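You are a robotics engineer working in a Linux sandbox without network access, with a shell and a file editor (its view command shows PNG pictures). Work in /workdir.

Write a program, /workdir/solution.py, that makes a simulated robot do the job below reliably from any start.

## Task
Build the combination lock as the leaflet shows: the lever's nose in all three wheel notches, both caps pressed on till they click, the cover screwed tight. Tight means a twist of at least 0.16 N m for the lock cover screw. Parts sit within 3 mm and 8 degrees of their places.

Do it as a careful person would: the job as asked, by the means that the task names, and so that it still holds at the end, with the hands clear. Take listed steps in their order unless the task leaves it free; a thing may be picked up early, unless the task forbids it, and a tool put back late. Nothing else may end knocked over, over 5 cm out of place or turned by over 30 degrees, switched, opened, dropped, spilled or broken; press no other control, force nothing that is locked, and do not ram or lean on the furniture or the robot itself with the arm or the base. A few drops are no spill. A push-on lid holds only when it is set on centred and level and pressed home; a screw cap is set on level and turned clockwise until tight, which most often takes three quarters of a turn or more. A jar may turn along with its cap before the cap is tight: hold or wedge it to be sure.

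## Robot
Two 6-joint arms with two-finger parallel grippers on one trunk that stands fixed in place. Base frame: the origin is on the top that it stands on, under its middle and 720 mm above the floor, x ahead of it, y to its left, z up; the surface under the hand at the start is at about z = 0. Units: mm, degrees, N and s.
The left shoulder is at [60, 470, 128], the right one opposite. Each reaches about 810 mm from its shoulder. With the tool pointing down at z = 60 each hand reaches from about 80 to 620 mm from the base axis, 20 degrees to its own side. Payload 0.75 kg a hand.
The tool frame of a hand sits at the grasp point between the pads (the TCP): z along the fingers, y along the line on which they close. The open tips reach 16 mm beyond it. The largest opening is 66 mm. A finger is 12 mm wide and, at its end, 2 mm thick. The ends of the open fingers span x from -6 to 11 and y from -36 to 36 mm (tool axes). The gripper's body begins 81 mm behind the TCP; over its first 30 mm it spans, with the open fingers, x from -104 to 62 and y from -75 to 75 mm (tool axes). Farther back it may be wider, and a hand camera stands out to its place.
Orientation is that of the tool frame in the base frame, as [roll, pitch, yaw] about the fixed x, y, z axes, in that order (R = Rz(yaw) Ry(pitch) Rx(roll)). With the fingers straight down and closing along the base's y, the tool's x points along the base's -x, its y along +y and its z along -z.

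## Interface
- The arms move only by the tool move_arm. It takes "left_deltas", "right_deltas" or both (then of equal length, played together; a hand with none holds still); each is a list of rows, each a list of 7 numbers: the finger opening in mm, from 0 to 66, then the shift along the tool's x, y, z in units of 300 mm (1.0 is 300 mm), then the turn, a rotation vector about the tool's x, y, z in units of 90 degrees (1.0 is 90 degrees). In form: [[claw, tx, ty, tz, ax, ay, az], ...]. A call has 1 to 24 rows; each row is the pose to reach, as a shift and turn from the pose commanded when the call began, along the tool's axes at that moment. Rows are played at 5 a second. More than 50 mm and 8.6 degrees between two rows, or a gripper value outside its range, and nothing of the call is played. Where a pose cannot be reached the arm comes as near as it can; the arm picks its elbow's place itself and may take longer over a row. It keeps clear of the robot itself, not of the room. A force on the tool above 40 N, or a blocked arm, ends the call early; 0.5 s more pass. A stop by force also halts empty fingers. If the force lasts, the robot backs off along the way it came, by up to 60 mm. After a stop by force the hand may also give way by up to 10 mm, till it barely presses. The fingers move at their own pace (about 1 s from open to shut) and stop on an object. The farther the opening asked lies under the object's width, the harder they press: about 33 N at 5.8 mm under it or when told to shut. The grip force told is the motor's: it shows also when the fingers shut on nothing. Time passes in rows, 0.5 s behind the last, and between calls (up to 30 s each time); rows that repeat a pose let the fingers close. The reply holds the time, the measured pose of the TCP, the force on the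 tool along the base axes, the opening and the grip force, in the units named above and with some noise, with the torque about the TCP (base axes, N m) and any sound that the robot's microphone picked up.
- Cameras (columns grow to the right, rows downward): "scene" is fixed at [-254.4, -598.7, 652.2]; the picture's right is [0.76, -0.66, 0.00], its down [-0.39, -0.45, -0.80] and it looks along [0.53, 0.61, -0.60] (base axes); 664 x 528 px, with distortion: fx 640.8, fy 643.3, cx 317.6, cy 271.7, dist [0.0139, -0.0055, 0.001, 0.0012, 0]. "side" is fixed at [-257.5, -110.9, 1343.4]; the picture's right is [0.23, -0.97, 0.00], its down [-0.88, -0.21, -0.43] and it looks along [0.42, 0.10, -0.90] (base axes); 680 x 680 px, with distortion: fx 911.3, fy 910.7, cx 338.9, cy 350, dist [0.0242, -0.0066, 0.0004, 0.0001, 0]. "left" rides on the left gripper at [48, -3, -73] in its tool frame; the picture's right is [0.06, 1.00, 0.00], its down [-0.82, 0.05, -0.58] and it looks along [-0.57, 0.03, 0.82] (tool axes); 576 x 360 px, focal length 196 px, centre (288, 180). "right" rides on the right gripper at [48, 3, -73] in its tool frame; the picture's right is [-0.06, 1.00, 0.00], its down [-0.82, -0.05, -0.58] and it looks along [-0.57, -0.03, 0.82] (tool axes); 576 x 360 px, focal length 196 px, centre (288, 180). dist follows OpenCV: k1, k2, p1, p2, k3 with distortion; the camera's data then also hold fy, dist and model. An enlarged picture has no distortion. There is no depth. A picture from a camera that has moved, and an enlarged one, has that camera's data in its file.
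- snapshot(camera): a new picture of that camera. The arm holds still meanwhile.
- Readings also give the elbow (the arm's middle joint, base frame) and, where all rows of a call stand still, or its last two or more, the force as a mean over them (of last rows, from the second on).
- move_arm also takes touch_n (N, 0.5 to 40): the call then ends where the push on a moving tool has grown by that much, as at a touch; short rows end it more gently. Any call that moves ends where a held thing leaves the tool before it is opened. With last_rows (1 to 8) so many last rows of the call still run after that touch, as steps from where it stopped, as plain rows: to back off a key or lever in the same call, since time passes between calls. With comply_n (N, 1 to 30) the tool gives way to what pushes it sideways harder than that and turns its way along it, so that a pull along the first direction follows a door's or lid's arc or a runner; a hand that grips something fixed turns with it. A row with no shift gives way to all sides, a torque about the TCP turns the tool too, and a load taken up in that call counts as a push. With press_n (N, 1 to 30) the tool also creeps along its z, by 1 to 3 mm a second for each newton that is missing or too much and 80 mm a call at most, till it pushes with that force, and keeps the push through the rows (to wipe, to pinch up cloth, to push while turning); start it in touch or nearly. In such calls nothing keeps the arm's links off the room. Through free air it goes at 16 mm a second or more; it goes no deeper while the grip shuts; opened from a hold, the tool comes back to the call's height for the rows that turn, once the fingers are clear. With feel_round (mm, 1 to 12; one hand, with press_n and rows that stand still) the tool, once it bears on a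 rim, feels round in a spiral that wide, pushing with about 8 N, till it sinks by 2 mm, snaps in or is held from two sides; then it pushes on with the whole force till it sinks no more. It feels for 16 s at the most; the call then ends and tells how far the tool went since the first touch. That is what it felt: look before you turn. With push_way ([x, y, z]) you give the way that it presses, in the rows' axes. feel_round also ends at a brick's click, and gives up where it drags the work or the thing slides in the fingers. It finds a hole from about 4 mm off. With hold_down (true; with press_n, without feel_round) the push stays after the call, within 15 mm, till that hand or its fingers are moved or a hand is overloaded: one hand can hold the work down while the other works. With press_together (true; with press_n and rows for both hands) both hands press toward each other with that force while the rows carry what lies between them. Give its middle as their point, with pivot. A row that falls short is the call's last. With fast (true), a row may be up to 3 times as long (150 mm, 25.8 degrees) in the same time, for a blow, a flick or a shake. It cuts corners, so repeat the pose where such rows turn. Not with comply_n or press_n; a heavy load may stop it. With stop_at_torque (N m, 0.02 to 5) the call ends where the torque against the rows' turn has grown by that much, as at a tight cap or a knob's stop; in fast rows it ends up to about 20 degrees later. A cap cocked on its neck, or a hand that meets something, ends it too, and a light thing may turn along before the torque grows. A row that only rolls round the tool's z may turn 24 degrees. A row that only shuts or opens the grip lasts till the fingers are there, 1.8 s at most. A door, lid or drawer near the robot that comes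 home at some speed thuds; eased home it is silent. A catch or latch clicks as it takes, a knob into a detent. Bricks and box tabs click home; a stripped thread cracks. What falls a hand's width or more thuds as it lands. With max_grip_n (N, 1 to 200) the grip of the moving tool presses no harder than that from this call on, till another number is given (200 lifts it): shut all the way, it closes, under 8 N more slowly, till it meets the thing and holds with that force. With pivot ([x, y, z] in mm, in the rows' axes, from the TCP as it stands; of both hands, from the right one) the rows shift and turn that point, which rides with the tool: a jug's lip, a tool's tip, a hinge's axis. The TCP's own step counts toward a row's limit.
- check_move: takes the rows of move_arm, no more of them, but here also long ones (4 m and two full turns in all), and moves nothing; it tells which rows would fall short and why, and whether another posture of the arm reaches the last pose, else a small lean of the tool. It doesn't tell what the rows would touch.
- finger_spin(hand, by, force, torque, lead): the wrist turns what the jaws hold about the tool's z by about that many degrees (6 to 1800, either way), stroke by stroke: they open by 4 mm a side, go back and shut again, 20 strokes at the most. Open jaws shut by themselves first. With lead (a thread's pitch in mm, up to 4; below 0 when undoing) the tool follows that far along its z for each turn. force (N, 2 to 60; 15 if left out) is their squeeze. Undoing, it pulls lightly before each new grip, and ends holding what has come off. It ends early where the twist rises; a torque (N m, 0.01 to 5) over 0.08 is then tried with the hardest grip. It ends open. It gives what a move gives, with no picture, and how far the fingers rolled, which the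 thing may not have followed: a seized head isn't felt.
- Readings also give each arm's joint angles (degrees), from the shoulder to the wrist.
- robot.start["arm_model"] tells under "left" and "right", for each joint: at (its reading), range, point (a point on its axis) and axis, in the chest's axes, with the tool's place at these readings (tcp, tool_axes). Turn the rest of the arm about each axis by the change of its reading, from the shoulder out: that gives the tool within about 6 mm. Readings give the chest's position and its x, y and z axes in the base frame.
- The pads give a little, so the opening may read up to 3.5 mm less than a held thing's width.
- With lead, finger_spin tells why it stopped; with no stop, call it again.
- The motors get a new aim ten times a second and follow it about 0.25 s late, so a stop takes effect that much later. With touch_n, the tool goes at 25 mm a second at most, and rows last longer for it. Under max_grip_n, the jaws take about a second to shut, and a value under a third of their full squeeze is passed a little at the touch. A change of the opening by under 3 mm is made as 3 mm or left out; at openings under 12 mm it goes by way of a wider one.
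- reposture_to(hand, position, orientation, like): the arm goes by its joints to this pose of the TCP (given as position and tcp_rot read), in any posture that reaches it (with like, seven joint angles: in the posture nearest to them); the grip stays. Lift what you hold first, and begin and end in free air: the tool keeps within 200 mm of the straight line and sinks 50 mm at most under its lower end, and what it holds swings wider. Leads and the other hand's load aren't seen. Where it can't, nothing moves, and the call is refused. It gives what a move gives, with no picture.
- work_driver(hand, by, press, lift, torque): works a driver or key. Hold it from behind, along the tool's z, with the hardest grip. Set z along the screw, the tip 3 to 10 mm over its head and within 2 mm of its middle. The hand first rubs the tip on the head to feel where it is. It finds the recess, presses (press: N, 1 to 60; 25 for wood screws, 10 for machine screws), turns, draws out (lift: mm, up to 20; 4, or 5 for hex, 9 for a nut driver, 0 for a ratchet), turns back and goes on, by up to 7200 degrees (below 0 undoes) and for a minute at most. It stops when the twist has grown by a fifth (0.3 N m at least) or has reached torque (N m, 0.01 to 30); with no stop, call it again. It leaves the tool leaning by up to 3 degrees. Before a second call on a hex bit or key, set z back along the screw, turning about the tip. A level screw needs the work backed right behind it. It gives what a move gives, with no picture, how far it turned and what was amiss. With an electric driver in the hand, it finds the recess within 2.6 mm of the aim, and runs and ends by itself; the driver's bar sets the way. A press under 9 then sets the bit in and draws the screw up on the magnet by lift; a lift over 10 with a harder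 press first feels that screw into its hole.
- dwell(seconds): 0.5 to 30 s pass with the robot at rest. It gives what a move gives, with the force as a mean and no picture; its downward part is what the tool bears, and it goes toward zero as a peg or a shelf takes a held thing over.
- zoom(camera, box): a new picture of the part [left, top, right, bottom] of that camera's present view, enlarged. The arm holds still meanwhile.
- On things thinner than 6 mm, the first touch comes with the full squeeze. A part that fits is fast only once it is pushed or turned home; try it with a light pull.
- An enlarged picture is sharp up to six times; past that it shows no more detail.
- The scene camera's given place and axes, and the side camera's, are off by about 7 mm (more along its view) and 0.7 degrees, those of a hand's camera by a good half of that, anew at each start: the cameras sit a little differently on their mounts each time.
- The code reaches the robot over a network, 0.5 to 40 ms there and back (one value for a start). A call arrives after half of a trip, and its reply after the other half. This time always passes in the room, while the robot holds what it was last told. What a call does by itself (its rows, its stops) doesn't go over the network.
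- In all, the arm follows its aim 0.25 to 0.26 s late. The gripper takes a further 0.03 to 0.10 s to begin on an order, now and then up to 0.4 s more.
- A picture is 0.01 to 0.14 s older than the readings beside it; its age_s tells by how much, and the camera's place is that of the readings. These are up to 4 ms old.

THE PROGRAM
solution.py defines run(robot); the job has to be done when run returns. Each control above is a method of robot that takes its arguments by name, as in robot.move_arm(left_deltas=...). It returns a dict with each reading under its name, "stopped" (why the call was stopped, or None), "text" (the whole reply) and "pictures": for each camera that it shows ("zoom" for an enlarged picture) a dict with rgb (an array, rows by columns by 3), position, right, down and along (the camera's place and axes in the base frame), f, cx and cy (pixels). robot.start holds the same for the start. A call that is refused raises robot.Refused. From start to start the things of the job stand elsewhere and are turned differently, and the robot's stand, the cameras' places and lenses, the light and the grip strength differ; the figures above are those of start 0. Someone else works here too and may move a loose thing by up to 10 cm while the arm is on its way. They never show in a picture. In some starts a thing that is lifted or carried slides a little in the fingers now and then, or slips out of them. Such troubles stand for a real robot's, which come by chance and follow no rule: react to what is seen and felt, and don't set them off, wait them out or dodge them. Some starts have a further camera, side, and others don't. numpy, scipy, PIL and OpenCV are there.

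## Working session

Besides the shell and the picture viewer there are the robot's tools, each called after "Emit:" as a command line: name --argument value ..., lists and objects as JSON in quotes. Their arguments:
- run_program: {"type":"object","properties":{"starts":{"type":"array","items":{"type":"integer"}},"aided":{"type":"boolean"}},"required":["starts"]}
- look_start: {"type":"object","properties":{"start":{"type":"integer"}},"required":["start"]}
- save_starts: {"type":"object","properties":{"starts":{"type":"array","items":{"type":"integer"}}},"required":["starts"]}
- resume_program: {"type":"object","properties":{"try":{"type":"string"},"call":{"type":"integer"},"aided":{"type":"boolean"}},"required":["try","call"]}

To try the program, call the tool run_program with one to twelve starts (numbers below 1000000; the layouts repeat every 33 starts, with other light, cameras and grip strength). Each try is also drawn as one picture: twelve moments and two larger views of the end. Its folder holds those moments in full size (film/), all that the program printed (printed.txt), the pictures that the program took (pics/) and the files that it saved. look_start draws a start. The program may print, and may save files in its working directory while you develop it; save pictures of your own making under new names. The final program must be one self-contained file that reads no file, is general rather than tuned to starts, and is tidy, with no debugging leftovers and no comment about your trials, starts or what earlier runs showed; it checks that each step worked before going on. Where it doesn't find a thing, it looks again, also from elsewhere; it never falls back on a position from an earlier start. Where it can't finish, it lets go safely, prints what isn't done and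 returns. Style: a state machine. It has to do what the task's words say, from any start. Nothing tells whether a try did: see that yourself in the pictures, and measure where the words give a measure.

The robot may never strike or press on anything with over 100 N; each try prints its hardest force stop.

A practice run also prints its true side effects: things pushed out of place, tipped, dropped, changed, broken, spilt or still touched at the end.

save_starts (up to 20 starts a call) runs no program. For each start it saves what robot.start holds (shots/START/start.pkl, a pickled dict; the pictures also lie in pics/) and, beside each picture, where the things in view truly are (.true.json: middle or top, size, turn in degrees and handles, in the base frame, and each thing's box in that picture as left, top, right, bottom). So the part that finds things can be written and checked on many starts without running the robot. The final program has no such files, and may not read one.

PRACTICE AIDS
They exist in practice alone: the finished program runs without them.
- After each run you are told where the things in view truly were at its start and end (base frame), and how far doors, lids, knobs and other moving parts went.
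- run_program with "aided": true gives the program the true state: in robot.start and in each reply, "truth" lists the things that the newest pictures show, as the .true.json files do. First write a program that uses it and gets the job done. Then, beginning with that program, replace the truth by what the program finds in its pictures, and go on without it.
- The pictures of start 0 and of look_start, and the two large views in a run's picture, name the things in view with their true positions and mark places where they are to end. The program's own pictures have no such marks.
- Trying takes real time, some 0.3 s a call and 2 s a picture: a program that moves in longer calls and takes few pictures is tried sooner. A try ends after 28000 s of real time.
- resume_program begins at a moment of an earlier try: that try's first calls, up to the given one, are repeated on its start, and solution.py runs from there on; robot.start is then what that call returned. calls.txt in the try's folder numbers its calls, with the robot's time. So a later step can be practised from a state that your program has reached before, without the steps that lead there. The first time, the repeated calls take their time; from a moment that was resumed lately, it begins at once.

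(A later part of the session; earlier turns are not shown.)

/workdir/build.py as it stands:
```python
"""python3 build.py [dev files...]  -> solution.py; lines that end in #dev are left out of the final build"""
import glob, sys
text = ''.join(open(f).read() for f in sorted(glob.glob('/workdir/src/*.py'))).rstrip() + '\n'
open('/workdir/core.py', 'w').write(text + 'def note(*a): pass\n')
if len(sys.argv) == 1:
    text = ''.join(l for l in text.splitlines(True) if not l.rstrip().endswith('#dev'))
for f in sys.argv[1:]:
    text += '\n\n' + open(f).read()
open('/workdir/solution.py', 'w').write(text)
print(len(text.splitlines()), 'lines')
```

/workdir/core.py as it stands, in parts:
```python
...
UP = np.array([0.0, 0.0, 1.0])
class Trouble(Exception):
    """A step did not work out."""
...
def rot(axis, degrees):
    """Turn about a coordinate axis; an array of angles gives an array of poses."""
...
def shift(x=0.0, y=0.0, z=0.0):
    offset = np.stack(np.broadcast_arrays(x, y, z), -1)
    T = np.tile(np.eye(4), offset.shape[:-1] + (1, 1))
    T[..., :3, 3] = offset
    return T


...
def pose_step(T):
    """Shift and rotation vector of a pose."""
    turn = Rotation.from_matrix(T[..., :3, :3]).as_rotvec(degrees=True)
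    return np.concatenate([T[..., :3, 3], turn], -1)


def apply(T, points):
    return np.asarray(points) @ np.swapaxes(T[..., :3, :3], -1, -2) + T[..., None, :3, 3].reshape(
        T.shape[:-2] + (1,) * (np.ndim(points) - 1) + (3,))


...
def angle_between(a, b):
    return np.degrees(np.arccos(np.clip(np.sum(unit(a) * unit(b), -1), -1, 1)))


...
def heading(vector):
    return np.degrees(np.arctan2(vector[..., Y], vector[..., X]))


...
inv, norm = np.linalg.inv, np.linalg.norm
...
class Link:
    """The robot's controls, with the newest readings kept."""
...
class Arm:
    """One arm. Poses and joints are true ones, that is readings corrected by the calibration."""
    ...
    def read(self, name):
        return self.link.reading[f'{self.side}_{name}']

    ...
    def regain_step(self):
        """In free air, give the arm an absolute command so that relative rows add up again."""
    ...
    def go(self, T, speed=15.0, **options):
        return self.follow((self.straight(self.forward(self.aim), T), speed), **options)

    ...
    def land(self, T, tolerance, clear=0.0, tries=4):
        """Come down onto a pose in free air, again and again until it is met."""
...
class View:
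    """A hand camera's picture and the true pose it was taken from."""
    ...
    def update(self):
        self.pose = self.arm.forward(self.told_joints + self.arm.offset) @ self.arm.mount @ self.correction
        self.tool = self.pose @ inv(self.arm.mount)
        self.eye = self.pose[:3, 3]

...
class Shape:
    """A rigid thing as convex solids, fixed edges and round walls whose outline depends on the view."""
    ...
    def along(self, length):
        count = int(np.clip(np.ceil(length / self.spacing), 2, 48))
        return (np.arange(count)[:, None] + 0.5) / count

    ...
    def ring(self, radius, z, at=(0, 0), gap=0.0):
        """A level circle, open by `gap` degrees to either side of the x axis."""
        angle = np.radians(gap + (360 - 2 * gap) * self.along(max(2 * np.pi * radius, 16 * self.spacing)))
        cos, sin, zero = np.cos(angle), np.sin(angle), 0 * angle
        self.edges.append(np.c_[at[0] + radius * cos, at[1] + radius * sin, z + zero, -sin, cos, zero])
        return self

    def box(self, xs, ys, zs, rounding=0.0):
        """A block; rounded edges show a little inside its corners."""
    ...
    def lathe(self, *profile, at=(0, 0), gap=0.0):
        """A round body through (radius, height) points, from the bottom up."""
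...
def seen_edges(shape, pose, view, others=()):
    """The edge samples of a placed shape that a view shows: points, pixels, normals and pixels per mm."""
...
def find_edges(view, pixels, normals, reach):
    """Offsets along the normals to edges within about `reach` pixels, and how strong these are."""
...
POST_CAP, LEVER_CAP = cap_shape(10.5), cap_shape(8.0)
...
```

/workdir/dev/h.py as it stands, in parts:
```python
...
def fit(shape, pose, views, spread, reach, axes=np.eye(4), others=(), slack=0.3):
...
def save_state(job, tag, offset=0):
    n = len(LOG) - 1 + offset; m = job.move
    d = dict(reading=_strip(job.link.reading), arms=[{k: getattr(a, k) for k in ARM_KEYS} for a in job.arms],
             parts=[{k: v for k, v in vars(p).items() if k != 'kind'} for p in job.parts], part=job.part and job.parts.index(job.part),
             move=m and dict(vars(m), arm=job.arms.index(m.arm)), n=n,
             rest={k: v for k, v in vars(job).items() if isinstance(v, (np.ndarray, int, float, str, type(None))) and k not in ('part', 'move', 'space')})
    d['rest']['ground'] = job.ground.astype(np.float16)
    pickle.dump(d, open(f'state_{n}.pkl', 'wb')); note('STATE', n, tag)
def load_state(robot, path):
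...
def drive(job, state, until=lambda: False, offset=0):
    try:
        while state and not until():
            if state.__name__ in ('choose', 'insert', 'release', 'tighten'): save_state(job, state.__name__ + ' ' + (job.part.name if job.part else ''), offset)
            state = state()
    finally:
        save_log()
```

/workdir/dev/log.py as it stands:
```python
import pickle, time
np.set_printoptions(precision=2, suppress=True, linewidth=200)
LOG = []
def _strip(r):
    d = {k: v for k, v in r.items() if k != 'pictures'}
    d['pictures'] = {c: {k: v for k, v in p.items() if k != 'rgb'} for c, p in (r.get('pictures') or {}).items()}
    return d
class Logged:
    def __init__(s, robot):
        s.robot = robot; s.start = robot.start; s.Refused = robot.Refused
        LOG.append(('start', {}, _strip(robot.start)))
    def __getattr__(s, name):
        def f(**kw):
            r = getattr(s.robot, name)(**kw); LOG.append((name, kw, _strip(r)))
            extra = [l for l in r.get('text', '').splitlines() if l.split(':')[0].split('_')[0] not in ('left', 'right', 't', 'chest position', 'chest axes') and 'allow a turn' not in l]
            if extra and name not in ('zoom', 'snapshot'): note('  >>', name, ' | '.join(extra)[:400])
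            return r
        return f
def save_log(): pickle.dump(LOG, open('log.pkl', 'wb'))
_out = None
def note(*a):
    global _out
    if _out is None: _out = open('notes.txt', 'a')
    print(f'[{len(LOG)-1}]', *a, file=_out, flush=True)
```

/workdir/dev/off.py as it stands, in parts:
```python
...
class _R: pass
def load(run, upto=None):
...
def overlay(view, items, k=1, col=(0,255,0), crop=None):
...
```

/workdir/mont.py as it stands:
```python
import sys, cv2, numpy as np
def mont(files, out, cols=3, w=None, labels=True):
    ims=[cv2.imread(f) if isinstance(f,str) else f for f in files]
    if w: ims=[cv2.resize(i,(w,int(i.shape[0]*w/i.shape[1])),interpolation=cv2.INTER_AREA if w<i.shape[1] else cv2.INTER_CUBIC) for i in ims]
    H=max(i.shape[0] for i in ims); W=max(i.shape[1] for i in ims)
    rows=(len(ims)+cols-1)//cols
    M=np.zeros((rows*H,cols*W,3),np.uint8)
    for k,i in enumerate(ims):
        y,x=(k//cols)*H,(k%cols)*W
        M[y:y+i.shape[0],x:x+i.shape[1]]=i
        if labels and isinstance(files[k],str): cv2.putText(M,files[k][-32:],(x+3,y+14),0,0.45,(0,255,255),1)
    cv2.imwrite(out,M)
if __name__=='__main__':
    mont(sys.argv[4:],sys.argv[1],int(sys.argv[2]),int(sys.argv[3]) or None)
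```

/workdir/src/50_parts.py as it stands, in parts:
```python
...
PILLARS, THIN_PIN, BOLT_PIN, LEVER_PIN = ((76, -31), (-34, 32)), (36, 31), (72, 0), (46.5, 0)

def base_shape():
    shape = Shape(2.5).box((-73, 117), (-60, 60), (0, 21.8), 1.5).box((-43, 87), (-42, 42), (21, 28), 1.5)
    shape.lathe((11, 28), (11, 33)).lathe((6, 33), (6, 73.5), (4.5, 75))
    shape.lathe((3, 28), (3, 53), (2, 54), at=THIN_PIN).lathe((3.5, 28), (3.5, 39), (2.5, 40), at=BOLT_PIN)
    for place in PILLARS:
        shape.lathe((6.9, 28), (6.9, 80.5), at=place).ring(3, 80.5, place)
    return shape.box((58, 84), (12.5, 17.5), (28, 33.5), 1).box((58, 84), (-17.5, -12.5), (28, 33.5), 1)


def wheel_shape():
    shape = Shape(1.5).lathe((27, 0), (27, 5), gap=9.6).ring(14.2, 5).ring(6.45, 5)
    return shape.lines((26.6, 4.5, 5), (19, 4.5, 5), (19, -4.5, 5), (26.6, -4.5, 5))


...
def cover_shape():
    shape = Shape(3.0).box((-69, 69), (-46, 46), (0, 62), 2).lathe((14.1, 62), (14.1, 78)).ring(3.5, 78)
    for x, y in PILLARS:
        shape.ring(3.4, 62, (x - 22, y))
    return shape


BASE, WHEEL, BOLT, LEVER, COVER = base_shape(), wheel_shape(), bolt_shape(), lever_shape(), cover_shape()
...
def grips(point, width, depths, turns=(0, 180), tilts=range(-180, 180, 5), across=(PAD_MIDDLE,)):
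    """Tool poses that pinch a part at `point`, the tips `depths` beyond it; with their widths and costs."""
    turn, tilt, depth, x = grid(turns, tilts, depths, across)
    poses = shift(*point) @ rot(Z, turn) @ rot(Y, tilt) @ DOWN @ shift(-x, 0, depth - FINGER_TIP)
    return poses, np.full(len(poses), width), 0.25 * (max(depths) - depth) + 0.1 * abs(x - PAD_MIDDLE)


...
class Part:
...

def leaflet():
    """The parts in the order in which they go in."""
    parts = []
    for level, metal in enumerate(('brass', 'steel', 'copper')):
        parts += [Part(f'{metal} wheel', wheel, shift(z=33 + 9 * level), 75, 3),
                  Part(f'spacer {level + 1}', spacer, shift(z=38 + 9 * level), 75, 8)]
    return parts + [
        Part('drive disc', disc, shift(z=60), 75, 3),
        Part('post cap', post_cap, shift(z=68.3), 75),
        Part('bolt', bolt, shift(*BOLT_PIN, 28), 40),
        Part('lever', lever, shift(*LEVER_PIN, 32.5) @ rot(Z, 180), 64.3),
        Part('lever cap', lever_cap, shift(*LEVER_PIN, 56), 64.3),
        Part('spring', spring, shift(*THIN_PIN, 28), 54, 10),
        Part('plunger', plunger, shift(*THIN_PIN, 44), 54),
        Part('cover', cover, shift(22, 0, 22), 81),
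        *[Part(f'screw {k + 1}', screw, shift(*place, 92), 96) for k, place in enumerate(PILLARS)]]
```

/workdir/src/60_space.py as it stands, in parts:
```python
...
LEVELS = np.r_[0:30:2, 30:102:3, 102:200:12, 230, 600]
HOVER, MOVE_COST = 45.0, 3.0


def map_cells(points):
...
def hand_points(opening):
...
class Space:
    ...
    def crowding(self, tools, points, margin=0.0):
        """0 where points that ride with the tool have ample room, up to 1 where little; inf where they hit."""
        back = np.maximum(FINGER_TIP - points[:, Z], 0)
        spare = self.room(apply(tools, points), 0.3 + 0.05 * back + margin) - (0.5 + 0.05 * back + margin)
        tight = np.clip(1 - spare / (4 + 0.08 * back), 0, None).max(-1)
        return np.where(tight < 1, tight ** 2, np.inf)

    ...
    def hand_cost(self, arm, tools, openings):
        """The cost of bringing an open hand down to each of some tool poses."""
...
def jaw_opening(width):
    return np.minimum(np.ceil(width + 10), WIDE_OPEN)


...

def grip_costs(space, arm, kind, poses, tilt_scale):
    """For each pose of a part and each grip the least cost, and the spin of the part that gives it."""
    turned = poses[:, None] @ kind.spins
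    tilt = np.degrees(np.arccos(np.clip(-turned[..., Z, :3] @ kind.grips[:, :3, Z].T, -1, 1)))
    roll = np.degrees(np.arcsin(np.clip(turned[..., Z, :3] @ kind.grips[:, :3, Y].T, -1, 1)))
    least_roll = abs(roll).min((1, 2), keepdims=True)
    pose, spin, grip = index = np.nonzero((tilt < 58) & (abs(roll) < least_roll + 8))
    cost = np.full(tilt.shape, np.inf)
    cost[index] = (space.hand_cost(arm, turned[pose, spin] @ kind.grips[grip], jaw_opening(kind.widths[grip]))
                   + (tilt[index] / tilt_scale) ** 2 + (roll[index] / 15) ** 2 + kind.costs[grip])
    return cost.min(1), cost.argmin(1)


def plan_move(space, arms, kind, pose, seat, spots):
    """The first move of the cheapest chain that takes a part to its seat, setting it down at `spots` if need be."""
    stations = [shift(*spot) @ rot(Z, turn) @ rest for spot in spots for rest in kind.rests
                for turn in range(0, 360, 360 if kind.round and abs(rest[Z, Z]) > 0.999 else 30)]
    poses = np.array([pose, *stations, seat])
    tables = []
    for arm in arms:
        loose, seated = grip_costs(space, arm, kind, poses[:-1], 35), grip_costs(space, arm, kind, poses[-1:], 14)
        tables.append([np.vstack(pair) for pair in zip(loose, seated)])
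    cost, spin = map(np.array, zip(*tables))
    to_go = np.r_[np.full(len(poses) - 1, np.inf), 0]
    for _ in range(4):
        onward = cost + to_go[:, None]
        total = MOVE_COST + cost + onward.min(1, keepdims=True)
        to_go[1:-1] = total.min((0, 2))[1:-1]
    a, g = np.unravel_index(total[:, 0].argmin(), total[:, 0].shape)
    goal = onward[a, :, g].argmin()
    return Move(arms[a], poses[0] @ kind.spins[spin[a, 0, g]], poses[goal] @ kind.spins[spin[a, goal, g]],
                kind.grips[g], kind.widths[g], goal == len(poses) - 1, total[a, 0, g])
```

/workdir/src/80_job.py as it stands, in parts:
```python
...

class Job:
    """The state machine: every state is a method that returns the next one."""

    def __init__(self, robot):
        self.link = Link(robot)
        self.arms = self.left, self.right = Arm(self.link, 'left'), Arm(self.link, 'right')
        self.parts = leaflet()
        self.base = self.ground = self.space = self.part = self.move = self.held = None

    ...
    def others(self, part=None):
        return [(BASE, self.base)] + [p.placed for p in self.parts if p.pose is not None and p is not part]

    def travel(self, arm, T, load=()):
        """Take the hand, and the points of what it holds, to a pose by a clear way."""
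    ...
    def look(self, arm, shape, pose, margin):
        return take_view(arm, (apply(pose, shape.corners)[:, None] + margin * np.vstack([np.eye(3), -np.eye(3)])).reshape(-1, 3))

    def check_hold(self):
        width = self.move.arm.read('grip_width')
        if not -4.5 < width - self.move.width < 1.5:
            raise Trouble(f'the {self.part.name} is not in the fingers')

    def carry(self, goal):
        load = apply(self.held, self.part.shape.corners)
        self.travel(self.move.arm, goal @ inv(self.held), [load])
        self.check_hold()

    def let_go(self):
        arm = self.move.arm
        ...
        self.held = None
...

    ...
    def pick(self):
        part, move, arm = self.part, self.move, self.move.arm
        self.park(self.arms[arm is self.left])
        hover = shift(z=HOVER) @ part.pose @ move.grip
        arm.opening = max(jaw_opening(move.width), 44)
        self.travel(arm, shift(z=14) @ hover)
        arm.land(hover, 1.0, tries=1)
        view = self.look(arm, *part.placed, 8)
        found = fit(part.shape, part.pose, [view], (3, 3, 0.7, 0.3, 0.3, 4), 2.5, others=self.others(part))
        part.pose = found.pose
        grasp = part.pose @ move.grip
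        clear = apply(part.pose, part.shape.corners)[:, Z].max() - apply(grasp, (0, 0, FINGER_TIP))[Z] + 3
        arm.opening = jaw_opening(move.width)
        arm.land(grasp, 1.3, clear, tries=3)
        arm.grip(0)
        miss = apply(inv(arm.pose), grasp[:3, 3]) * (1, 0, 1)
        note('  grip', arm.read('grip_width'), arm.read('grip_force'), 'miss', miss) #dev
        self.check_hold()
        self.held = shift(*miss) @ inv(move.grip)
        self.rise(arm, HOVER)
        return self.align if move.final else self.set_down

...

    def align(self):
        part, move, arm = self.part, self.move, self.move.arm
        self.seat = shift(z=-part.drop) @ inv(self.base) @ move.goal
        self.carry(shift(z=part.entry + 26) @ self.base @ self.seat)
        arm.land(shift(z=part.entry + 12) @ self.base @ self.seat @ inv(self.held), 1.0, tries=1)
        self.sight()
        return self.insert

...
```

View /workdir/pics/m1.png

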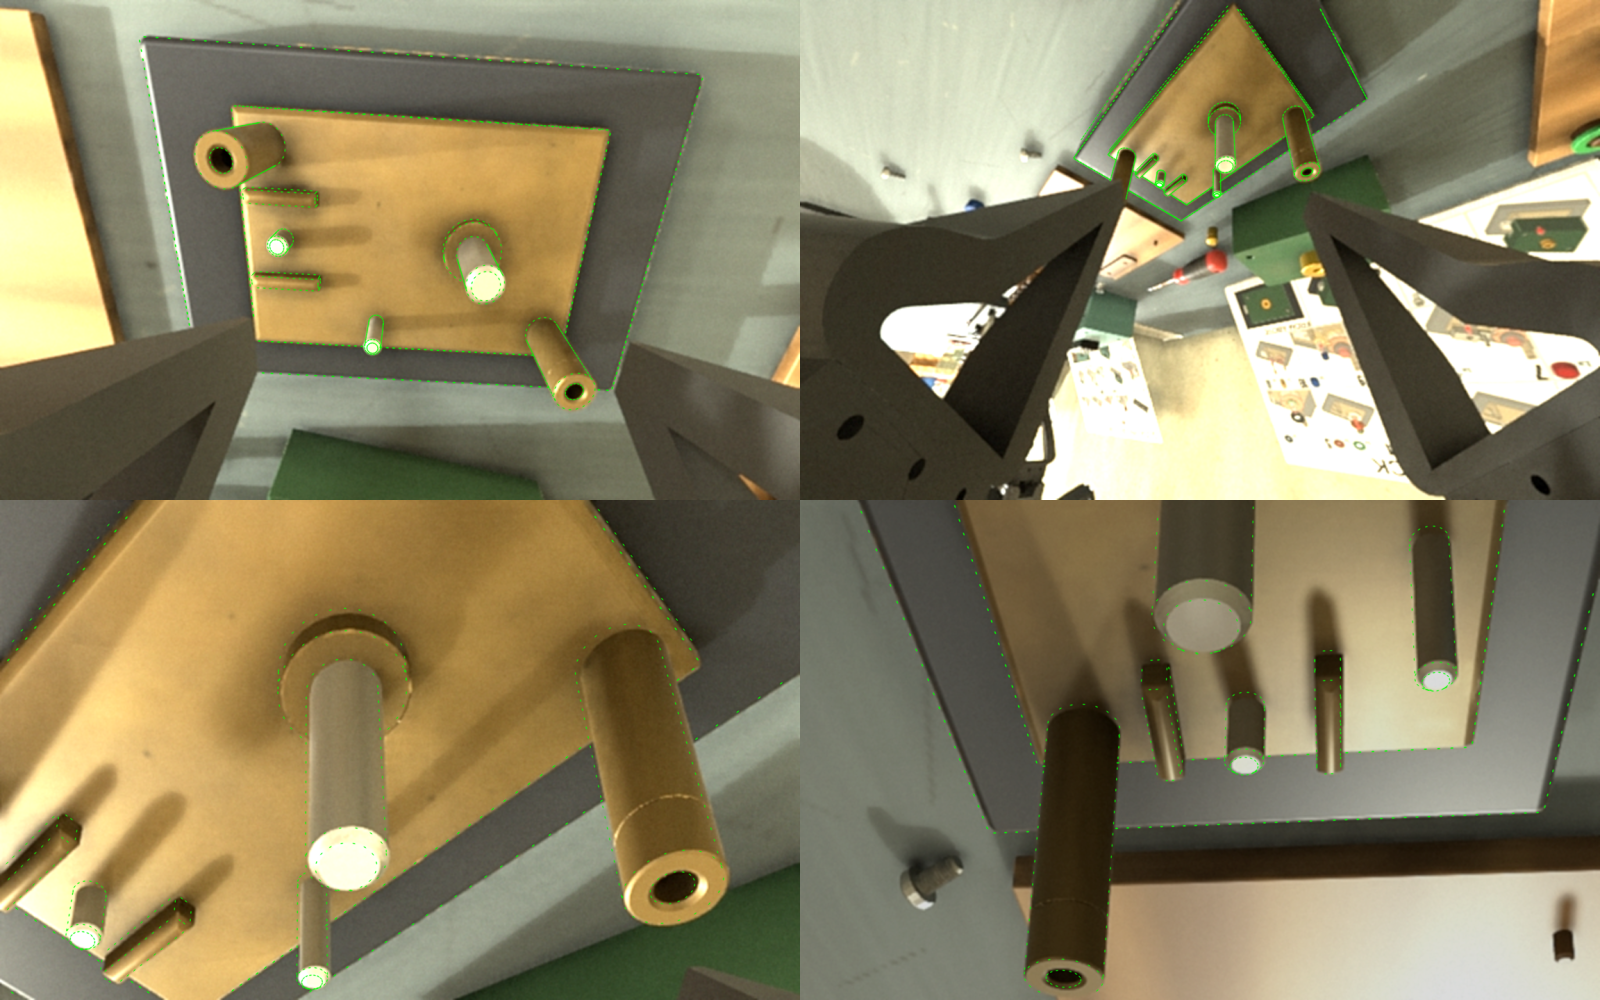

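```bash
cd /workdir && python3 - <<'EOF'
s=open('src/50_parts.py').read()
a=s.index("def base_shape"); b=s.index("def wheel_shape")
s=s[:a]+'''def base_shape():
    shape = Shape(2.5).box((-73, 117), (-60, 60), (0, 22.6), 1.8).box((-43.6, 87), (-42.1, 42.1), (22, 28), 0.7)
    shape.lathe((11, 29), (11, 34)).lathe((6, 34), (6, 74.8), (4.5, 76.3))
    shape.lathe((3, 29), (3, 54.3), (2, 55.3), at=THIN_PIN).lathe((3.5, 29), (3.5, 40.2), (2.5, 41.2), at=BOLT_PIN)
    for place in PILLARS:
        shape.lathe((6.9, 29), (6.9, 81.8), at=place).ring(3, 81.8, place)
    return shape.box((58, 84), (12.5, 17.5), (29, 34.8), 1).box((58, 84), (-17.5, -12.5), (29, 34.8), 1)


'''+s[b:]
a=s.index("def leaflet")
s=s[:a]+'''def leaflet():
    """The parts in the order in which they go in."""
    parts = []
    for level, metal in enumerate(('brass', 'steel', 'copper')):
        parts += [Part(f'{metal} wheel', wheel, shift(z=34 + 9 * level), 76.3, 3),
                  Part(f'spacer {level + 1}', spacer, shift(z=39 + 9 * level), 76.3, 8)]
    return parts + [
        Part('drive disc', disc, shift(z=61), 76.3, 3),
        Part('post cap', post_cap, shift(z=68.5), 76.3),
        Part('bolt', bolt, shift(*BOLT_PIN, 29), 41.2),
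        Part('lever', lever, shift(*LEVER_PIN, 33.5) @ rot(Z, 180), 65.5),
        Part('lever cap', lever_cap, shift(*LEVER_PIN, 57.7), 65.5),
        Part('spring', spring, shift(*THIN_PIN, 29), 55.3, 10),
        Part('plunger', plunger, shift(*THIN_PIN, 45), 55.3),
        Part('cover', cover, shift(21.5, 0, 23), 82),
        *[Part(f'screw {k + 1}', screw, shift(*place, 92), 97) for k, place in enumerate(PILLARS)]]


'''
s=s.replace("(x - 22, y)","(x - 21.5, y)")
open('src/50_parts.py','w').write(s)

s=open('src/60_space.py').read()
a=s.index("def grip_costs"); b=s.index("def plan_move")
s=s[:a]+'''def grip_costs(space, arm, kind, poses, tilt_scale):
    """For each pose of a part and each grip the least cost, and the spin of the part that gives it."""
    turned = poses[:, None] @ kind.spins
    upward = np.einsum('psi,gij->psgj', turned[..., Z, :3], kind.grips[:, :3, :3])
    tilt, roll = angle_between(upward, -UP), 90 - angle_between(upward, np.eye(3)[Y])
    least_roll = abs(roll).min((1, 2), keepdims=True)
    pose, spin, grip = index = np.nonzero((tilt < 58) & (abs(roll) < least_roll + 8))
    cost = np.full(tilt.shape, np.inf)
    cost[index] = (space.hand_cost(arm, turned[pose, spin] @ kind.grips[grip], jaw_opening(kind.widths[grip]))
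                   + (angle_between(upward[index], BEST_UPWARD) / tilt_scale) ** 2 + (roll[index] / 15) ** 2
                   + kind.costs[grip])
    return cost.min(1), cost.argmin(1)


'''+s[b:]
s=s.replace("HOVER, MOVE_COST = 45.0, 3.0\n","HOVER, MOVE_COST = 45.0, 3.0\nBEST_UPWARD = np.array([0.12, 0, -1])   # in tool axes: a slight lean puts the camera more nearly overhead\n")
open('src/60_space.py','w').write(s)

s=open('src/80_job.py').read()
a=s.index("    def align(self)")
s=s[:a]+'''    def sight_lock(self, arm, *views):
        """Correct the lock's place by a picture from where the hand is."""
        views = [self.look(arm, BASE, self.base, 0), *views]
        found = fit(BASE, self.base, views, (2, 2, 0.02, 0.002, 0.002, 0.6), 2.0, others=self.others(), slack=0.05)
        if found.seen > 80:
            self.base = found.pose
        for part in self.parts:
            if part.fitted:
                part.pose = self.base @ part.seat

    def sight_held(self):
        """Measure how the part sits in the fingers, and where the lock is."""
        part, arm = self.part, self.move.arm
        part.pose = arm.pose @ self.held
        view = self.look(arm, *part.placed, 10)
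        if part.kind is not cover:
            self.sight_lock(arm, view)
        fits = [fit(part.shape, shift(z=-slid) @ part.pose, [view], (1.0, 0.3, 0.6, 0.5, 1.5, 1.5), 1.5, axes=view.tool)
                for slid in (0, 3, 6)]
        found = max(zip(fits, (0, 0.03, 0.04)), key=lambda pair: pair[0].score - pair[1])[0]
        note('  HELD', pose_step(inv(view.tool) @ found.pose @ inv(self.held)), [round(f.score, 2) for f in fits]) #dev
        self.held = inv(view.tool) @ found.pose

    def home(self, height=0.0):
        """The tool's pose with the held part over its seat."""
        return shift(*self.nudge, height) @ self.base @ self.seat @ inv(self.held)

    def height(self):
        """How far the held part is above its seat."""
        return (self.move.arm.pose @ self.held - self.base @ self.seat)[Z, 3]

    def lower(self, height):
        """Lower the held part; tells whether it went along."""
        arm = self.move.arm
        moved = arm.go(self.home(height), 3)
        note('  push', round(height, 1), arm.pose[:3, 3] - self.home(height)[:3, 3], arm.read('wrist_force'), arm.read('grip_width')) #dev
        self.check_hold()
        return moved and self.height() < height + 3

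    def align(self):
        part, arm = self.part, self.move.arm
        self.seat = shift(z=-part.drop) @ inv(self.base) @ self.move.goal
        self.nudge, self.pecks = np.zeros(2), 0
        self.carry(shift(z=part.entry + 26) @ self.base @ self.seat)
        arm.land(self.home(part.entry + 12), 1.0, tries=1)
        self.sight_held()
        return self.enter

    def enter(self):
        """Bring the part onto its pin or into its hole."""
        part, arm = self.part, self.move.arm
        arm.land(self.home(part.entry + 3), 0.8)
        self.clicks = self.link.clicks
        if self.lower(part.entry - 5) or self.height() < part.entry - 2:
            return self.press if part.kind in (post_cap, lever_cap) else self.insert
        return self.peck

    def peck(self):
        """Lift off the rim and aim a little to the side."""
        arm = self.move.arm
        if self.pecks == len(NUDGES):
            raise Trouble(f'the {self.part.name} does not find its way in')
        arm.go(self.home(self.part.entry + 12), 6)
        if not arm.in_step:
            arm.regain_step()
        self.sight_held()
        ahead = heading(arm.pose[:3, X])
        self.nudge = apply(rot(Z, ahead), (*NUDGES[self.pecks], 0))[:2]
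        self.pecks += 1
        note('  PECK', self.nudge) #dev
        return self.enter

    def press(self):
        """Push a cap on until it clicks."""
        for depth in (1, 4, 7, 10, 13):
            if self.link.clicks > self.clicks:
                break
            self.lower(-depth)
        self.part.clicked = self.link.clicks > self.clicks
        self.move.arm.go(self.home(self.height()), 5)
        return self.release

    def insert(self):
        """Take the part down as far as the fingers can follow it."""
        part, arm = self.part, self.move.arm
        lifts = np.arange(0, part.drop + 3, 0.5)
        free = np.isfinite(self.space.crowding(shift(z=lifts - 0.8) @ self.home(), hand_points(jaw_opening(self.move.width))))
        lowest = lifts[free.argmax()] if free.any() else part.drop
        for height in np.r_[np.arange(self.height() - 8, lowest + 2, -8), lowest]:
            if not self.lower(height) and not self.wiggle(height):
                break
        return self.release

    def wiggle(self, height):
        """Turn and rock the part a little while it is pushed down; tells whether it came free."""
        arm, axis = self.move.arm, self.base @ self.seat
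        height = max(height, self.height() - 5)
        for turn, x, y in ((3, 0, 0), (-3, 0, 0), (0, 1.5, 0), (0, -1.5, 0), (0, 0, 1.5), (0, 0, -1.5), (6, 0, 0), (-6, 0, 0)):
            arm.go(axis @ shift(x, y) @ rot(Z, turn) @ inv(axis) @ self.home(height), 2)
            note('  wiggle', turn, x, y, self.height() - height, arm.read('wrist_force')) #dev
            if self.height() < height + 2:
                return self.lower(height)
        return False

    def release(self):
        part, arm = self.part, self.move.arm
        self.let_go()
        part.pose, part.fitted = self.base @ part.seat, True
        arm.grip(max(arm.opening, 44))
        close = self.look(arm, *part.placed, 8)
        self.sight_lock(arm, close)
        found = fit(part.shape, self.base @ part.seat, [close], (0.3, 0.3, 3, 1, 1, 4), 2.5, others=self.others(part))
        note('SEATED', part.name, pose_step(inv(self.base @ part.seat) @ found.pose), round(found.score, 2)) #dev
        return self.choose

    def run(self, state):
        while state:
            state = state()
'''
s=s.replace("class Job:","NUDGES = [(-1.3, 0), (1.3, 0), (0, 1.3), (0, -1.3), (0, 0), (-2.6, 0), (2.6, 0), (-1.5, 1.8), (1.5, -1.8), (-1.5, -1.8), (1.5, 1.8)]\n\n\nclass Job:")
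s=s.replace("""        hover = shift(z=HOVER) @ part.pose @ move.grip
""","""        if part.kind is cover and move.final:
            self.travel(arm, shift(z=HOVER + 14) @ move.goal @ move.grip)
            arm.land(shift(z=HOVER) @ move.goal @ move.grip, 1.0, tries=1)
            seat = inv(self.base) @ move.goal
            self.sight_lock(arm)
            move.goal = self.base @ seat
        hover = shift(z=HOVER) @ part.pose @ move.grip
""")
open('src/80_job.py','w').write(s)
s=open('dev/h.py').read()
s=s.replace("('choose', 'insert', 'release', 'tighten')","('choose', 'enter', 'release', 'tighten')")
open('dev/h.py','w').write(s)
EOF
cat > dev/e8.py <<'EOF'
def run(robot):
    job, n = load_state(robot, '012_start0/state_175.pkl')
    job.base = shift(277.1, 72.2, -0.6) @ rot(Z, -89.9)
    for p, q in zip(job.parts, leaflet()):
        p.seat, p.mouth = q.seat, q.mouth
        if p.fitted: p.pose = job.base @ p.seat
    drive(job, job.choose, lambda: job.parts[-2].fitted, n)
    save_state(job, 'end', n)
EOF
python3 build.py dev/log.py dev/known.py dev/h.py dev/e8.py
```

```text
1315 lines
```

Emit:
resume_program --try "runs/012_start0" --call 175

```text
start 0: the program crashed; ended at 453 s after 109 calls; force stops 0; side effects: none; picture: runs/017_start0/film.png
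truly, at the start (base frame, mm): brass lock wheel middle [409.0, 357.0, 21.0], turned -58.0 degrees; wheel spacer middle [490.0, 366.0, 20.0], turned -93.0 degrees; steel lock wheel middle [320.0, 271.0, 21.0], turned -153.0 degrees; wheel spacer middle [487.0, 308.0, 20.0], turned -93.0 degrees; copper lock wheel middle [324.0, 361.0, 21.0], turned -23.0 degrees; wheel spacer middle [484.0, 250.0, 20.0], turned -93.0 degrees; drive disc middle [405.0, 267.0, 21.0], turned -93.0 degrees; lock bolt middle [150.0, -320.0, 18.0], turned -67.0 degrees; lock lever middle [143.0, 115.0, 12.0], turned -61.0 degrees; relock spring middle [377.0, -324.0, 8.0], turned -1.0 degrees; relock plunger middle [394.0, -52.0, 11.0], turned 170.0 degrees; lock cover middle [437.0, 51.0, 39.0], turned 79.0 degrees; post cap middle [161.0, 56.0, 6.0], turned 44.0 degrees; lever cap middle [167.0, -217.0, 6.0], turned -114.0 degrees; lock cover screw middle [192.0, -88.0, 4.0], turned 26.0 degrees; lock cover screw middle [98.0, -219.0, 4.0], turned -57.0 degrees
truly, at the end (base frame, mm): brass lock wheel middle [278.0, 72.0, 37.0], turned -88.0 degrees; steel lock wheel middle [278.0, 72.0, 45.0], turned -89.0 degrees; copper lock wheel middle [278.0, 73.0, 54.0], turned -90.0 degrees; drive disc middle [278.0, 72.0, 64.0], turned -120.0 degrees; lock bolt middle [278.0, 5.0, 47.0], turned -91.0 degrees; lock lever middle [279.0, 35.0, 46.0], turned -90.0 degrees; relock spring middle [377.0, -324.0, 8.0], turned -1.0 degrees; relock plunger middle [394.0, -52.0, 11.0], turned 170.0 degrees; lock cover middle [437.0, 51.0, 39.0], turned 79.0 degrees; post cap middle [278.0, 72.0, 74.0], turned 60.0 degrees; lever cap middle [175.0, 28.0, 8.0], turned 84.0 degrees; lock cover screw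 middle [192.0, -88.0, 4.0], turned 26.0 degrees; lock cover screw middle [98.0, -219.0, 4.0], turned -57.0 degrees; lock plate middle [278.0, 50.0, 41.0], turned -90.0 degrees; lock parts board middle [295.0, -175.0, 9.0], turned -90.0 degrees; wheel board middle [394.0, 315.0, 13.0], turned -93.0 degrees
Traceback (most recent call last):
  File "solution.py", line 1314, in run
    drive(job, job.choose, lambda: job.parts[-2].fitted, n)
    ~~~~~^^^^^^^^^^^^^^^^^^^^^^^^^^^^^^^^^^^^^^^^^^^^^^^^^^
  File "solution.py", line 1303, in drive
    state = state()
  File "solution.py", line 1081, in pick
    self.travel(arm, shift(z=14) @ hover)
    ~~~~~~~~~~~^^^^^^^^^^^^^^^^^^^^^^^^^^
  File "solution.py", line 1018, in travel
    path = self.space.route(arm, arm.inverse(T), points)
  File "solution.py", line 930, in route
    raise Trouble('there is no clear way')
<run_path>.Trouble: there is no clear way
```

```bash
cd /workdir && grep -v -e ' land ' -e ' fit .* [A-AC-Z]' runs/017_start0/notes.txt | cut -c1-200
```

```text
[0] STATE 175 choose post cap
[0] PLAN bolt right 7.8 [131.95 -43.38  -0.3 ] tilts [5, 5] [ 64. -16. 151.  -5.  49. -46.] [ 82.  27.  93.  -3.  65. -36.] pt [ 2.45 -0.   23.75]
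[4]   fit 1 BOLT [ 0.23  0.07  0.27  0.02  0.15 -0.01] score 0.71 n 254
[6]   grip 23.8 33.3 miss [-0.44 -0.   -1.51]
[12] PLAN bolt right 4.4 final tilts [15, 15] [ 73.  16. 113.  16.  43. 122.] [ 61.  24.  92.   9.  51. 146.] pt [21.64  0.   29.09]
[16]   fit 2 BOLT [-0.22 -1.01  0.56  0.15  0.22  0.62] score 0.70 n 230
[18]   grip 23.3 33.0 miss [-0.96 -0.   -0.01]
[23]   fit 3 BASE [ 0.    1.15 -0.01  0.    0.   -0.18] score 0.55 n 534
[23]   fit 4 BOLT [-0.23 -1.27  0.36  0.3   0.43 -1.16] score 0.68 n 215
[23]   fit 5 BOLT [ 0.5  -1.19 -1.06  0.26  0.39 -1.4 ] score 0.59 n 215
[23]   fit 6 BOLT [ 0.94 -0.64 -0.19 -0.12  0.03 -2.29] score 0.34 n 214
[23]   HELD [-0.57  0.86  0.38  0.24  0.37 -1.19] [0.68, 0.59, 0.34]
[23] STATE 198 enter bolt
[25]   push 7.2 [ 0.87 -0.05 -0.08] [0.6, 1.3, 1.9] 23.3
[26]   push 0.0 [1.2  0.08 1.03] [1.3, 1.8, 2.9] 23.3
[26] STATE 201 release bolt
[31]   fit 7 BASE [ 0.1   0.08 -0.01  0.    0.    0.03] score 0.56 n 599
[31]   fit 8 BOLT [-0.14  0.4   1.56  0.5   0.27 -0.32] score 0.73 n 230
[31] SEATED bolt [-0.56 -0.25  1.53 -0.27  0.5  -0.32] 0.73
[31] STATE 206 choose bolt
[31] PLAN lever left 4.8 final tilts [10, 10] [ 78.  10. 120.  -5.  40.  21.] [ 62.  27.  86.   5.  58. -30.] pt [ 5.76 -0.   21.6 ]
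[37]   grip 17.5 32.3 miss [-0.56  0.   -0.97]
[42]   fit 10 BASE [ 0.04 -1.5  -0.01  0.   -0.    0.33] score 0.57 n 391
[42]   HELD [ 0.22 -0.24  0.08 -0.11 -0.35  0.41] [0.72, 0.68, 0.38]
[42] STATE 217 enter lever
[44]   push 27.0 [ 0.48 -0.05  4.59] [-1.5, 4.1, 9.5] 17.5
[47]   fit 14 BASE [-0.02 -0.07 -0.01  0.   -0.    0.01] score 0.58 n 396
[47]   HELD [-0.01 -0.04  0.1   0.03 -0.22  0.16] [0.71, 0.66, 0.39]
[47]   PECK [ 0.02 -1.3 ]
[47] STATE 222 enter lever
[49]   push 27.0 [ 0.78 -2.19  5.98] [1.6, -3.2, 12.5] 17.5
[52]   fit 18 BASE [ 0.08  0.01 -0.01  0.   -0.   -0.07] score 0.57 n 413
[52]   HELD [-0.09  0.    0.13  0.02 -0.25  0.09] [0.73, 0.65, 0.38]
[52]   PECK [-0.01  1.3 ]
[52] STATE 227 enter lever
[57]   push 27.0 [-0.6  -0.33 -0.31] [-0.4, 0.5, 0.6] 17.5
[58]   push 18.7 [-0.53 -0.01  0.07] [0.5, -1.1, 3.1] 17.5
[59]   push 10.7 [ 0.23 -0.9   0.77] [0.6, -0.7, 2.0] 17.5
[60]   push 2.7 [ 0.08 -0.19  0.76] [0.7, -0.8, 3.4] 17.5
[61]   push 0.0 [ 0.4  -0.58  1.56] [-0.6, 0.9, 6.5] 17.5
[61] STATE 236 release lever
[66]   fit 22 BASE [-0.17  0.2  -0.01  0.   -0.   -0.05] score 0.60 n 484
[66] SEATED lever [ 0.03 -0.05  1.51  0.37  0.02 -0.18] 0.63
[66] STATE 241 choose lever
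[66] PLAN lever cap right 3.2 final tilts [5, 5] [ 67.   4. 130.   0.  51.   1.] [ 69.  41.  57.  -5.  81. -96.] pt [ 2.93  0.   17.78]
[72]   grip 14.9 33.6 miss [-0.25 -0.   -1.27]
[77]   fit 25 BASE [ 0.4   2.2  -0.01  0.   -0.   -0.07] score 0.54 n 488
[77]   HELD [ 0.93  1.26  0.53 -0.1  -0.38  0.03] [0.38, 0.31, 0.33]
[77] STATE 252 enter lever cap
[82]   push 2.8 [ 0.6  -0.72  3.75] [-0.3, -3.8, 3.9] 14.9
[85]   fit 29 BASE [ 0.36  0.15 -0.01  0.   -0.   -0.  ] score 0.51 n 461
[85]   HELD [ 1.57  1.42  0.06 -0.09  0.37 -0.04] [0.3, 0.26, 0.26]
[85]   PECK [-1.26  0.33]
[85] STATE 260 enter lever cap
[90]   push 2.8 [0.58 0.95 4.67] [4.3, 10.7, 9.1] 14.9
[93]   fit 33 BASE [-0.16 -0.29 -0.    0.   -0.   -0.01] score 0.54 n 494
[93]   HELD [ 1.3   1.77  6.3  -0.02 -0.1   0.02] [0.19, 0.16, 0.24]
[93]   PECK [ 1.26 -0.33]
[93] STATE 268 enter lever cap
[98]   push 2.8 [0.59 0.65 0.39] [0.3, 1.8, 2.5] 14.9
[99]   push -1 [0.38 0.73 2.19] [3.1, 9.2, 10.0] 14.9
[100]   push -4 [0.99 1.33 5.3 ] [2.1, 8.5, 12.2] 14.9
[101]   push -7 [1.19 2.21 8.2 ] [2.0, 6.1, 13.1] 14.9
[102]   push -10 [ 1.39  2.61 11.21] [1.7, 8.3, 14.1] 14.9
[103]   push -13 [ 1.6   2.99 14.21] [2.1, 6.7, 17.2] 14.9
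[104] STATE 279 release lever cap
[109]   fit 37 BASE [ 0.06  0.22 -0.    0.   -0.   -0.03] score 0.56 n 537
[109] SEATED lever cap [ 0.32  0.02  0.77 -0.01 -0.11  0.  ] 0.26
[109] STATE 284 choose lever cap
[109] PLAN spring right 10.7 [130. -40.   0.] tilts [35, 35] [ 46.  14. 124. -46.  53. -56.] [ 65.  20. 113.  50.  45.  74.] pt [-1.66  0.   19.17]
```

```bash
cd /workdir && python3 mont.py pics/m1.png 3 560 runs/017_start0/ov0{24,25,26,30,34,38}.jpg
```

```text
(no output)
```

View /workdir/pics/m1.png

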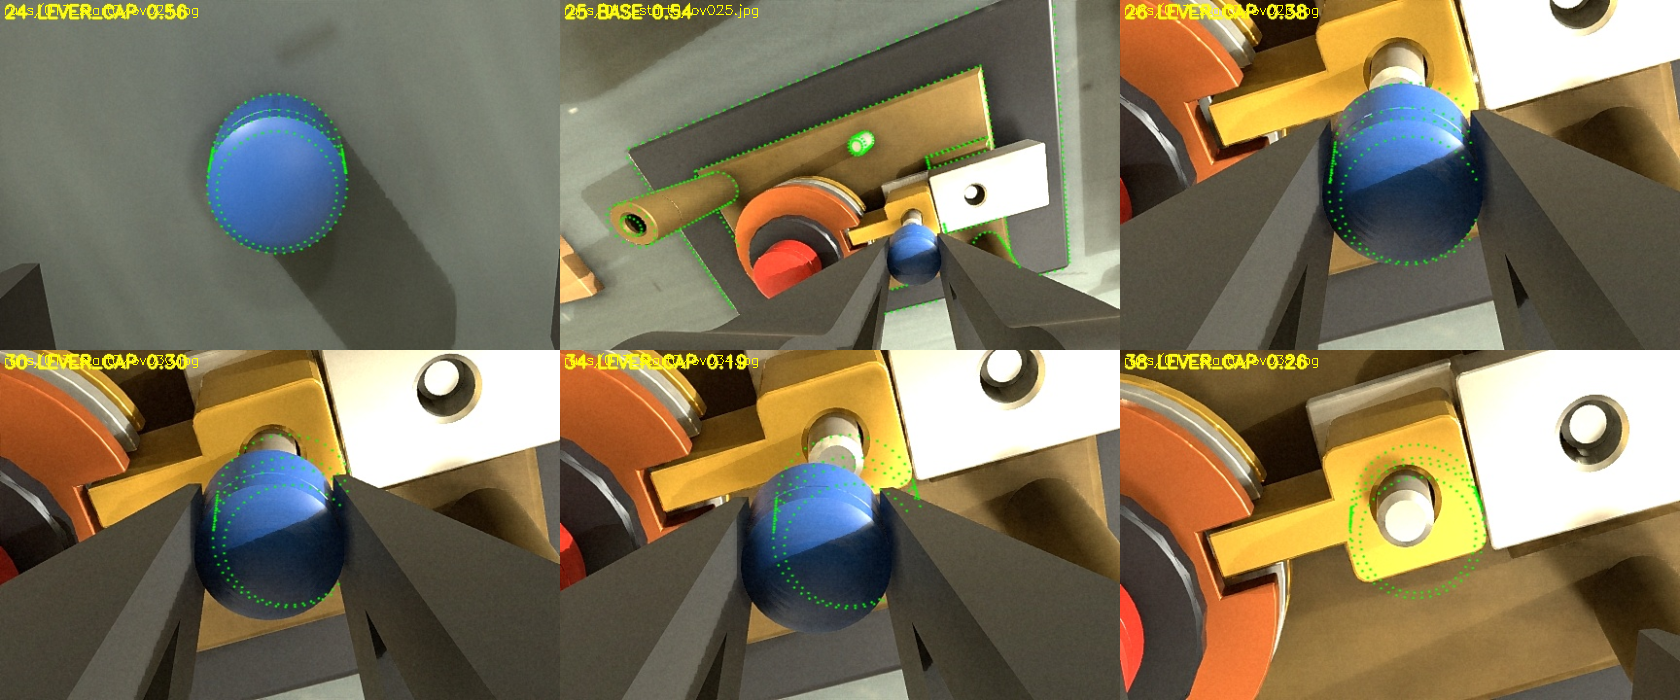

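```bash
cd /workdir && cat >> dev/off.py <<'EOF'
def state_views(run, state):
    """arms from a saved state, views of the run keyed by log index"""
    run = '/workdir/runs/' + run; d = pickle.load(open(f'{run}/state_{state}.pkl', 'rb')); L = pickle.load(open(run + '/log.pkl', 'rb'))
    R = _R(); R.start = pickle.load(open('/workdir/shots/0/start.pkl', 'rb')); link = Link(R); arms = [Arm(link, 'left'), Arm(link, 'right')]
    for a, v in zip(arms, d['arms']): vars(a).update(v)
    fs = sorted((f for f in glob.glob(run + '/pics/*.png') if '/000_' not in f), key=lambda f: int(os.path.basename(f).split('_')[0]))
    idx = [i for i, l in enumerate(L) if l[0] in ('snapshot', 'zoom')]; files = dict(zip(idx, fs[len(fs) - len(idx):])); views = {}
    for i, (n, kw, r) in enumerate(L):
        if 'left_position' in r: link.reading = r
        if n in ('snapshot', 'zoom') and kw['camera'] in ('left', 'right'):
            p = dict(list(r['pictures'].values())[0]); p['rgb'] = cv2.imread(files[i])[..., ::-1].copy(); views[i] = View(arms[kw['camera'] == 'right'], p)
    return d, arms, views
EOF
cat > /tmp/t9.py <<'EOF'
from dev.off import *
d,arms,views=state_views('017_start0',252); print(list(views))
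held0=shift(-0.25,0,-1.27)@inv(d['move']['grip']); ims=[]
for i in (76,84,92):
    v=views[i]
    for w in (14.9,17.2):
        v.width=w; S=np.zeros((13,13))
        for a,x in enumerate(np.arange(-3,3.1,.5)):
            for b,z in enumerate(np.arange(-3,3.1,.5)):
                P,px,n,sc=seen_edges(LEVER_CAP,v.tool@shift(x,0,z)@held0,v); S[a,b]=find_edges(v,px,n,np.hypot(.3*sc,.8))[1].mean()
        a,b=np.unravel_index(S.argmax(),S.shape); print(i,w,'best',a*.5-3,b*.5-3,S.max().round(2),'at0',S[6,6].round(2))
        f=fit(LEVER_CAP,v.tool@held0,[v],(1,.02,.6,.5,1.5,1.5),1.5,axes=v.tool); print('   ',pose_step(inv(v.tool)@f.pose@inv(held0)),f.score)
    ims+=[overlay(v,[(LEVER_CAP,v.tool@held0)],k=2,crop=480),overlay(v,[(LEVER_CAP,v.tool@shift(a*.5-3,0,b*.5-3)@held0)],k=2,crop=480)]
print(S.round(2))
mont(ims[::2]+ims[1::2],'pics/m1.png',3)
EOF
python3 /tmp/t9.py
```

```text
[4, 16, 22, 23, 30, 31, 35, 41, 42, 46, 47, 51, 52, 65, 66, 70, 76, 77, 84, 85, 92, 93, 108, 109]
76 14.9 best 0.5 1.0 0.38 at0 0.2
    [ 0.97 -0.    0.13 -0.05  0.08 -0.04] 0.352320541939652
76 17.2 best 1.0 0.0 0.44 at0 0.33
    [0.99 0.01 0.13 0.05 0.01 0.04] 0.43730824470531837
84 14.9 best 2.0 -1.5 0.45 at0 0.26
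    [ 1.01  0.01  0.09  0.05 -0.02  0.04] 0.43680236780720066
84 17.2 best 2.0 -1.5 0.48 at0 0.33
    [1.   0.02 0.08 0.14 0.1  0.11] 0.46537427287077165
92 14.9 best 2.0 -1.5 0.42 at0 0.23
    [ 1.04  0.01  0.1   0.04 -0.04  0.03] 0.3979650608607531
92 17.2 best 2.0 -1.5 0.45 at0 0.31
    [1.04 0.01 0.08 0.06 0.05 0.05] 0.43664477126988444
[[0.23 0.23 0.25 0.25 0.25 0.28 0.25 0.25 0.25 0.26 0.27 0.26 0.27]
 [0.25 0.24 0.25 0.28 0.27 0.26 0.26 0.27 0.28 0.26 0.28 0.28 0.27]
 [0.27 0.28 0.29 0.25 0.27 0.28 0.27 0.27 0.27 0.28 0.28 0.28 0.29]
 [0.29 0.27 0.28 0.28 0.28 0.28 0.27 0.28 0.28 0.28 0.3  0.32 0.34]
 [0.28 0.28 0.28 0.29 0.28 0.27 0.28 0.27 0.3  0.31 0.32 0.34 0.37]
 [0.28 0.29 0.28 0.26 0.28 0.28 0.29 0.3  0.31 0.34 0.37 0.39 0.38]
 [0.28 0.28 0.28 0.28 0.29 0.31 0.31 0.33 0.37 0.4  0.4  0.39 0.37]
 [0.29 0.28 0.29 0.31 0.31 0.33 0.36 0.41 0.43 0.41 0.38 0.35 0.34]
 [0.29 0.31 0.32 0.33 0.36 0.41 0.43 0.43 0.39 0.37 0.35 0.34 0.33]
 [0.32 0.33 0.36 0.39 0.43 0.45 0.4  0.37 0.36 0.35 0.34 0.33 0.34]
 [0.34 0.39 0.43 0.45 0.41 0.39 0.37 0.35 0.34 0.35 0.35 0.35 0.35]
 [0.42 0.43 0.43 0.4  0.38 0.36 0.35 0.35 0.35 0.35 0.36 0.37 0.37]
 [0.42 0.4  0.39 0.37 0.35 0.36 0.36 0.35 0.36 0.38 0.37 0.38 0.36]]
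```

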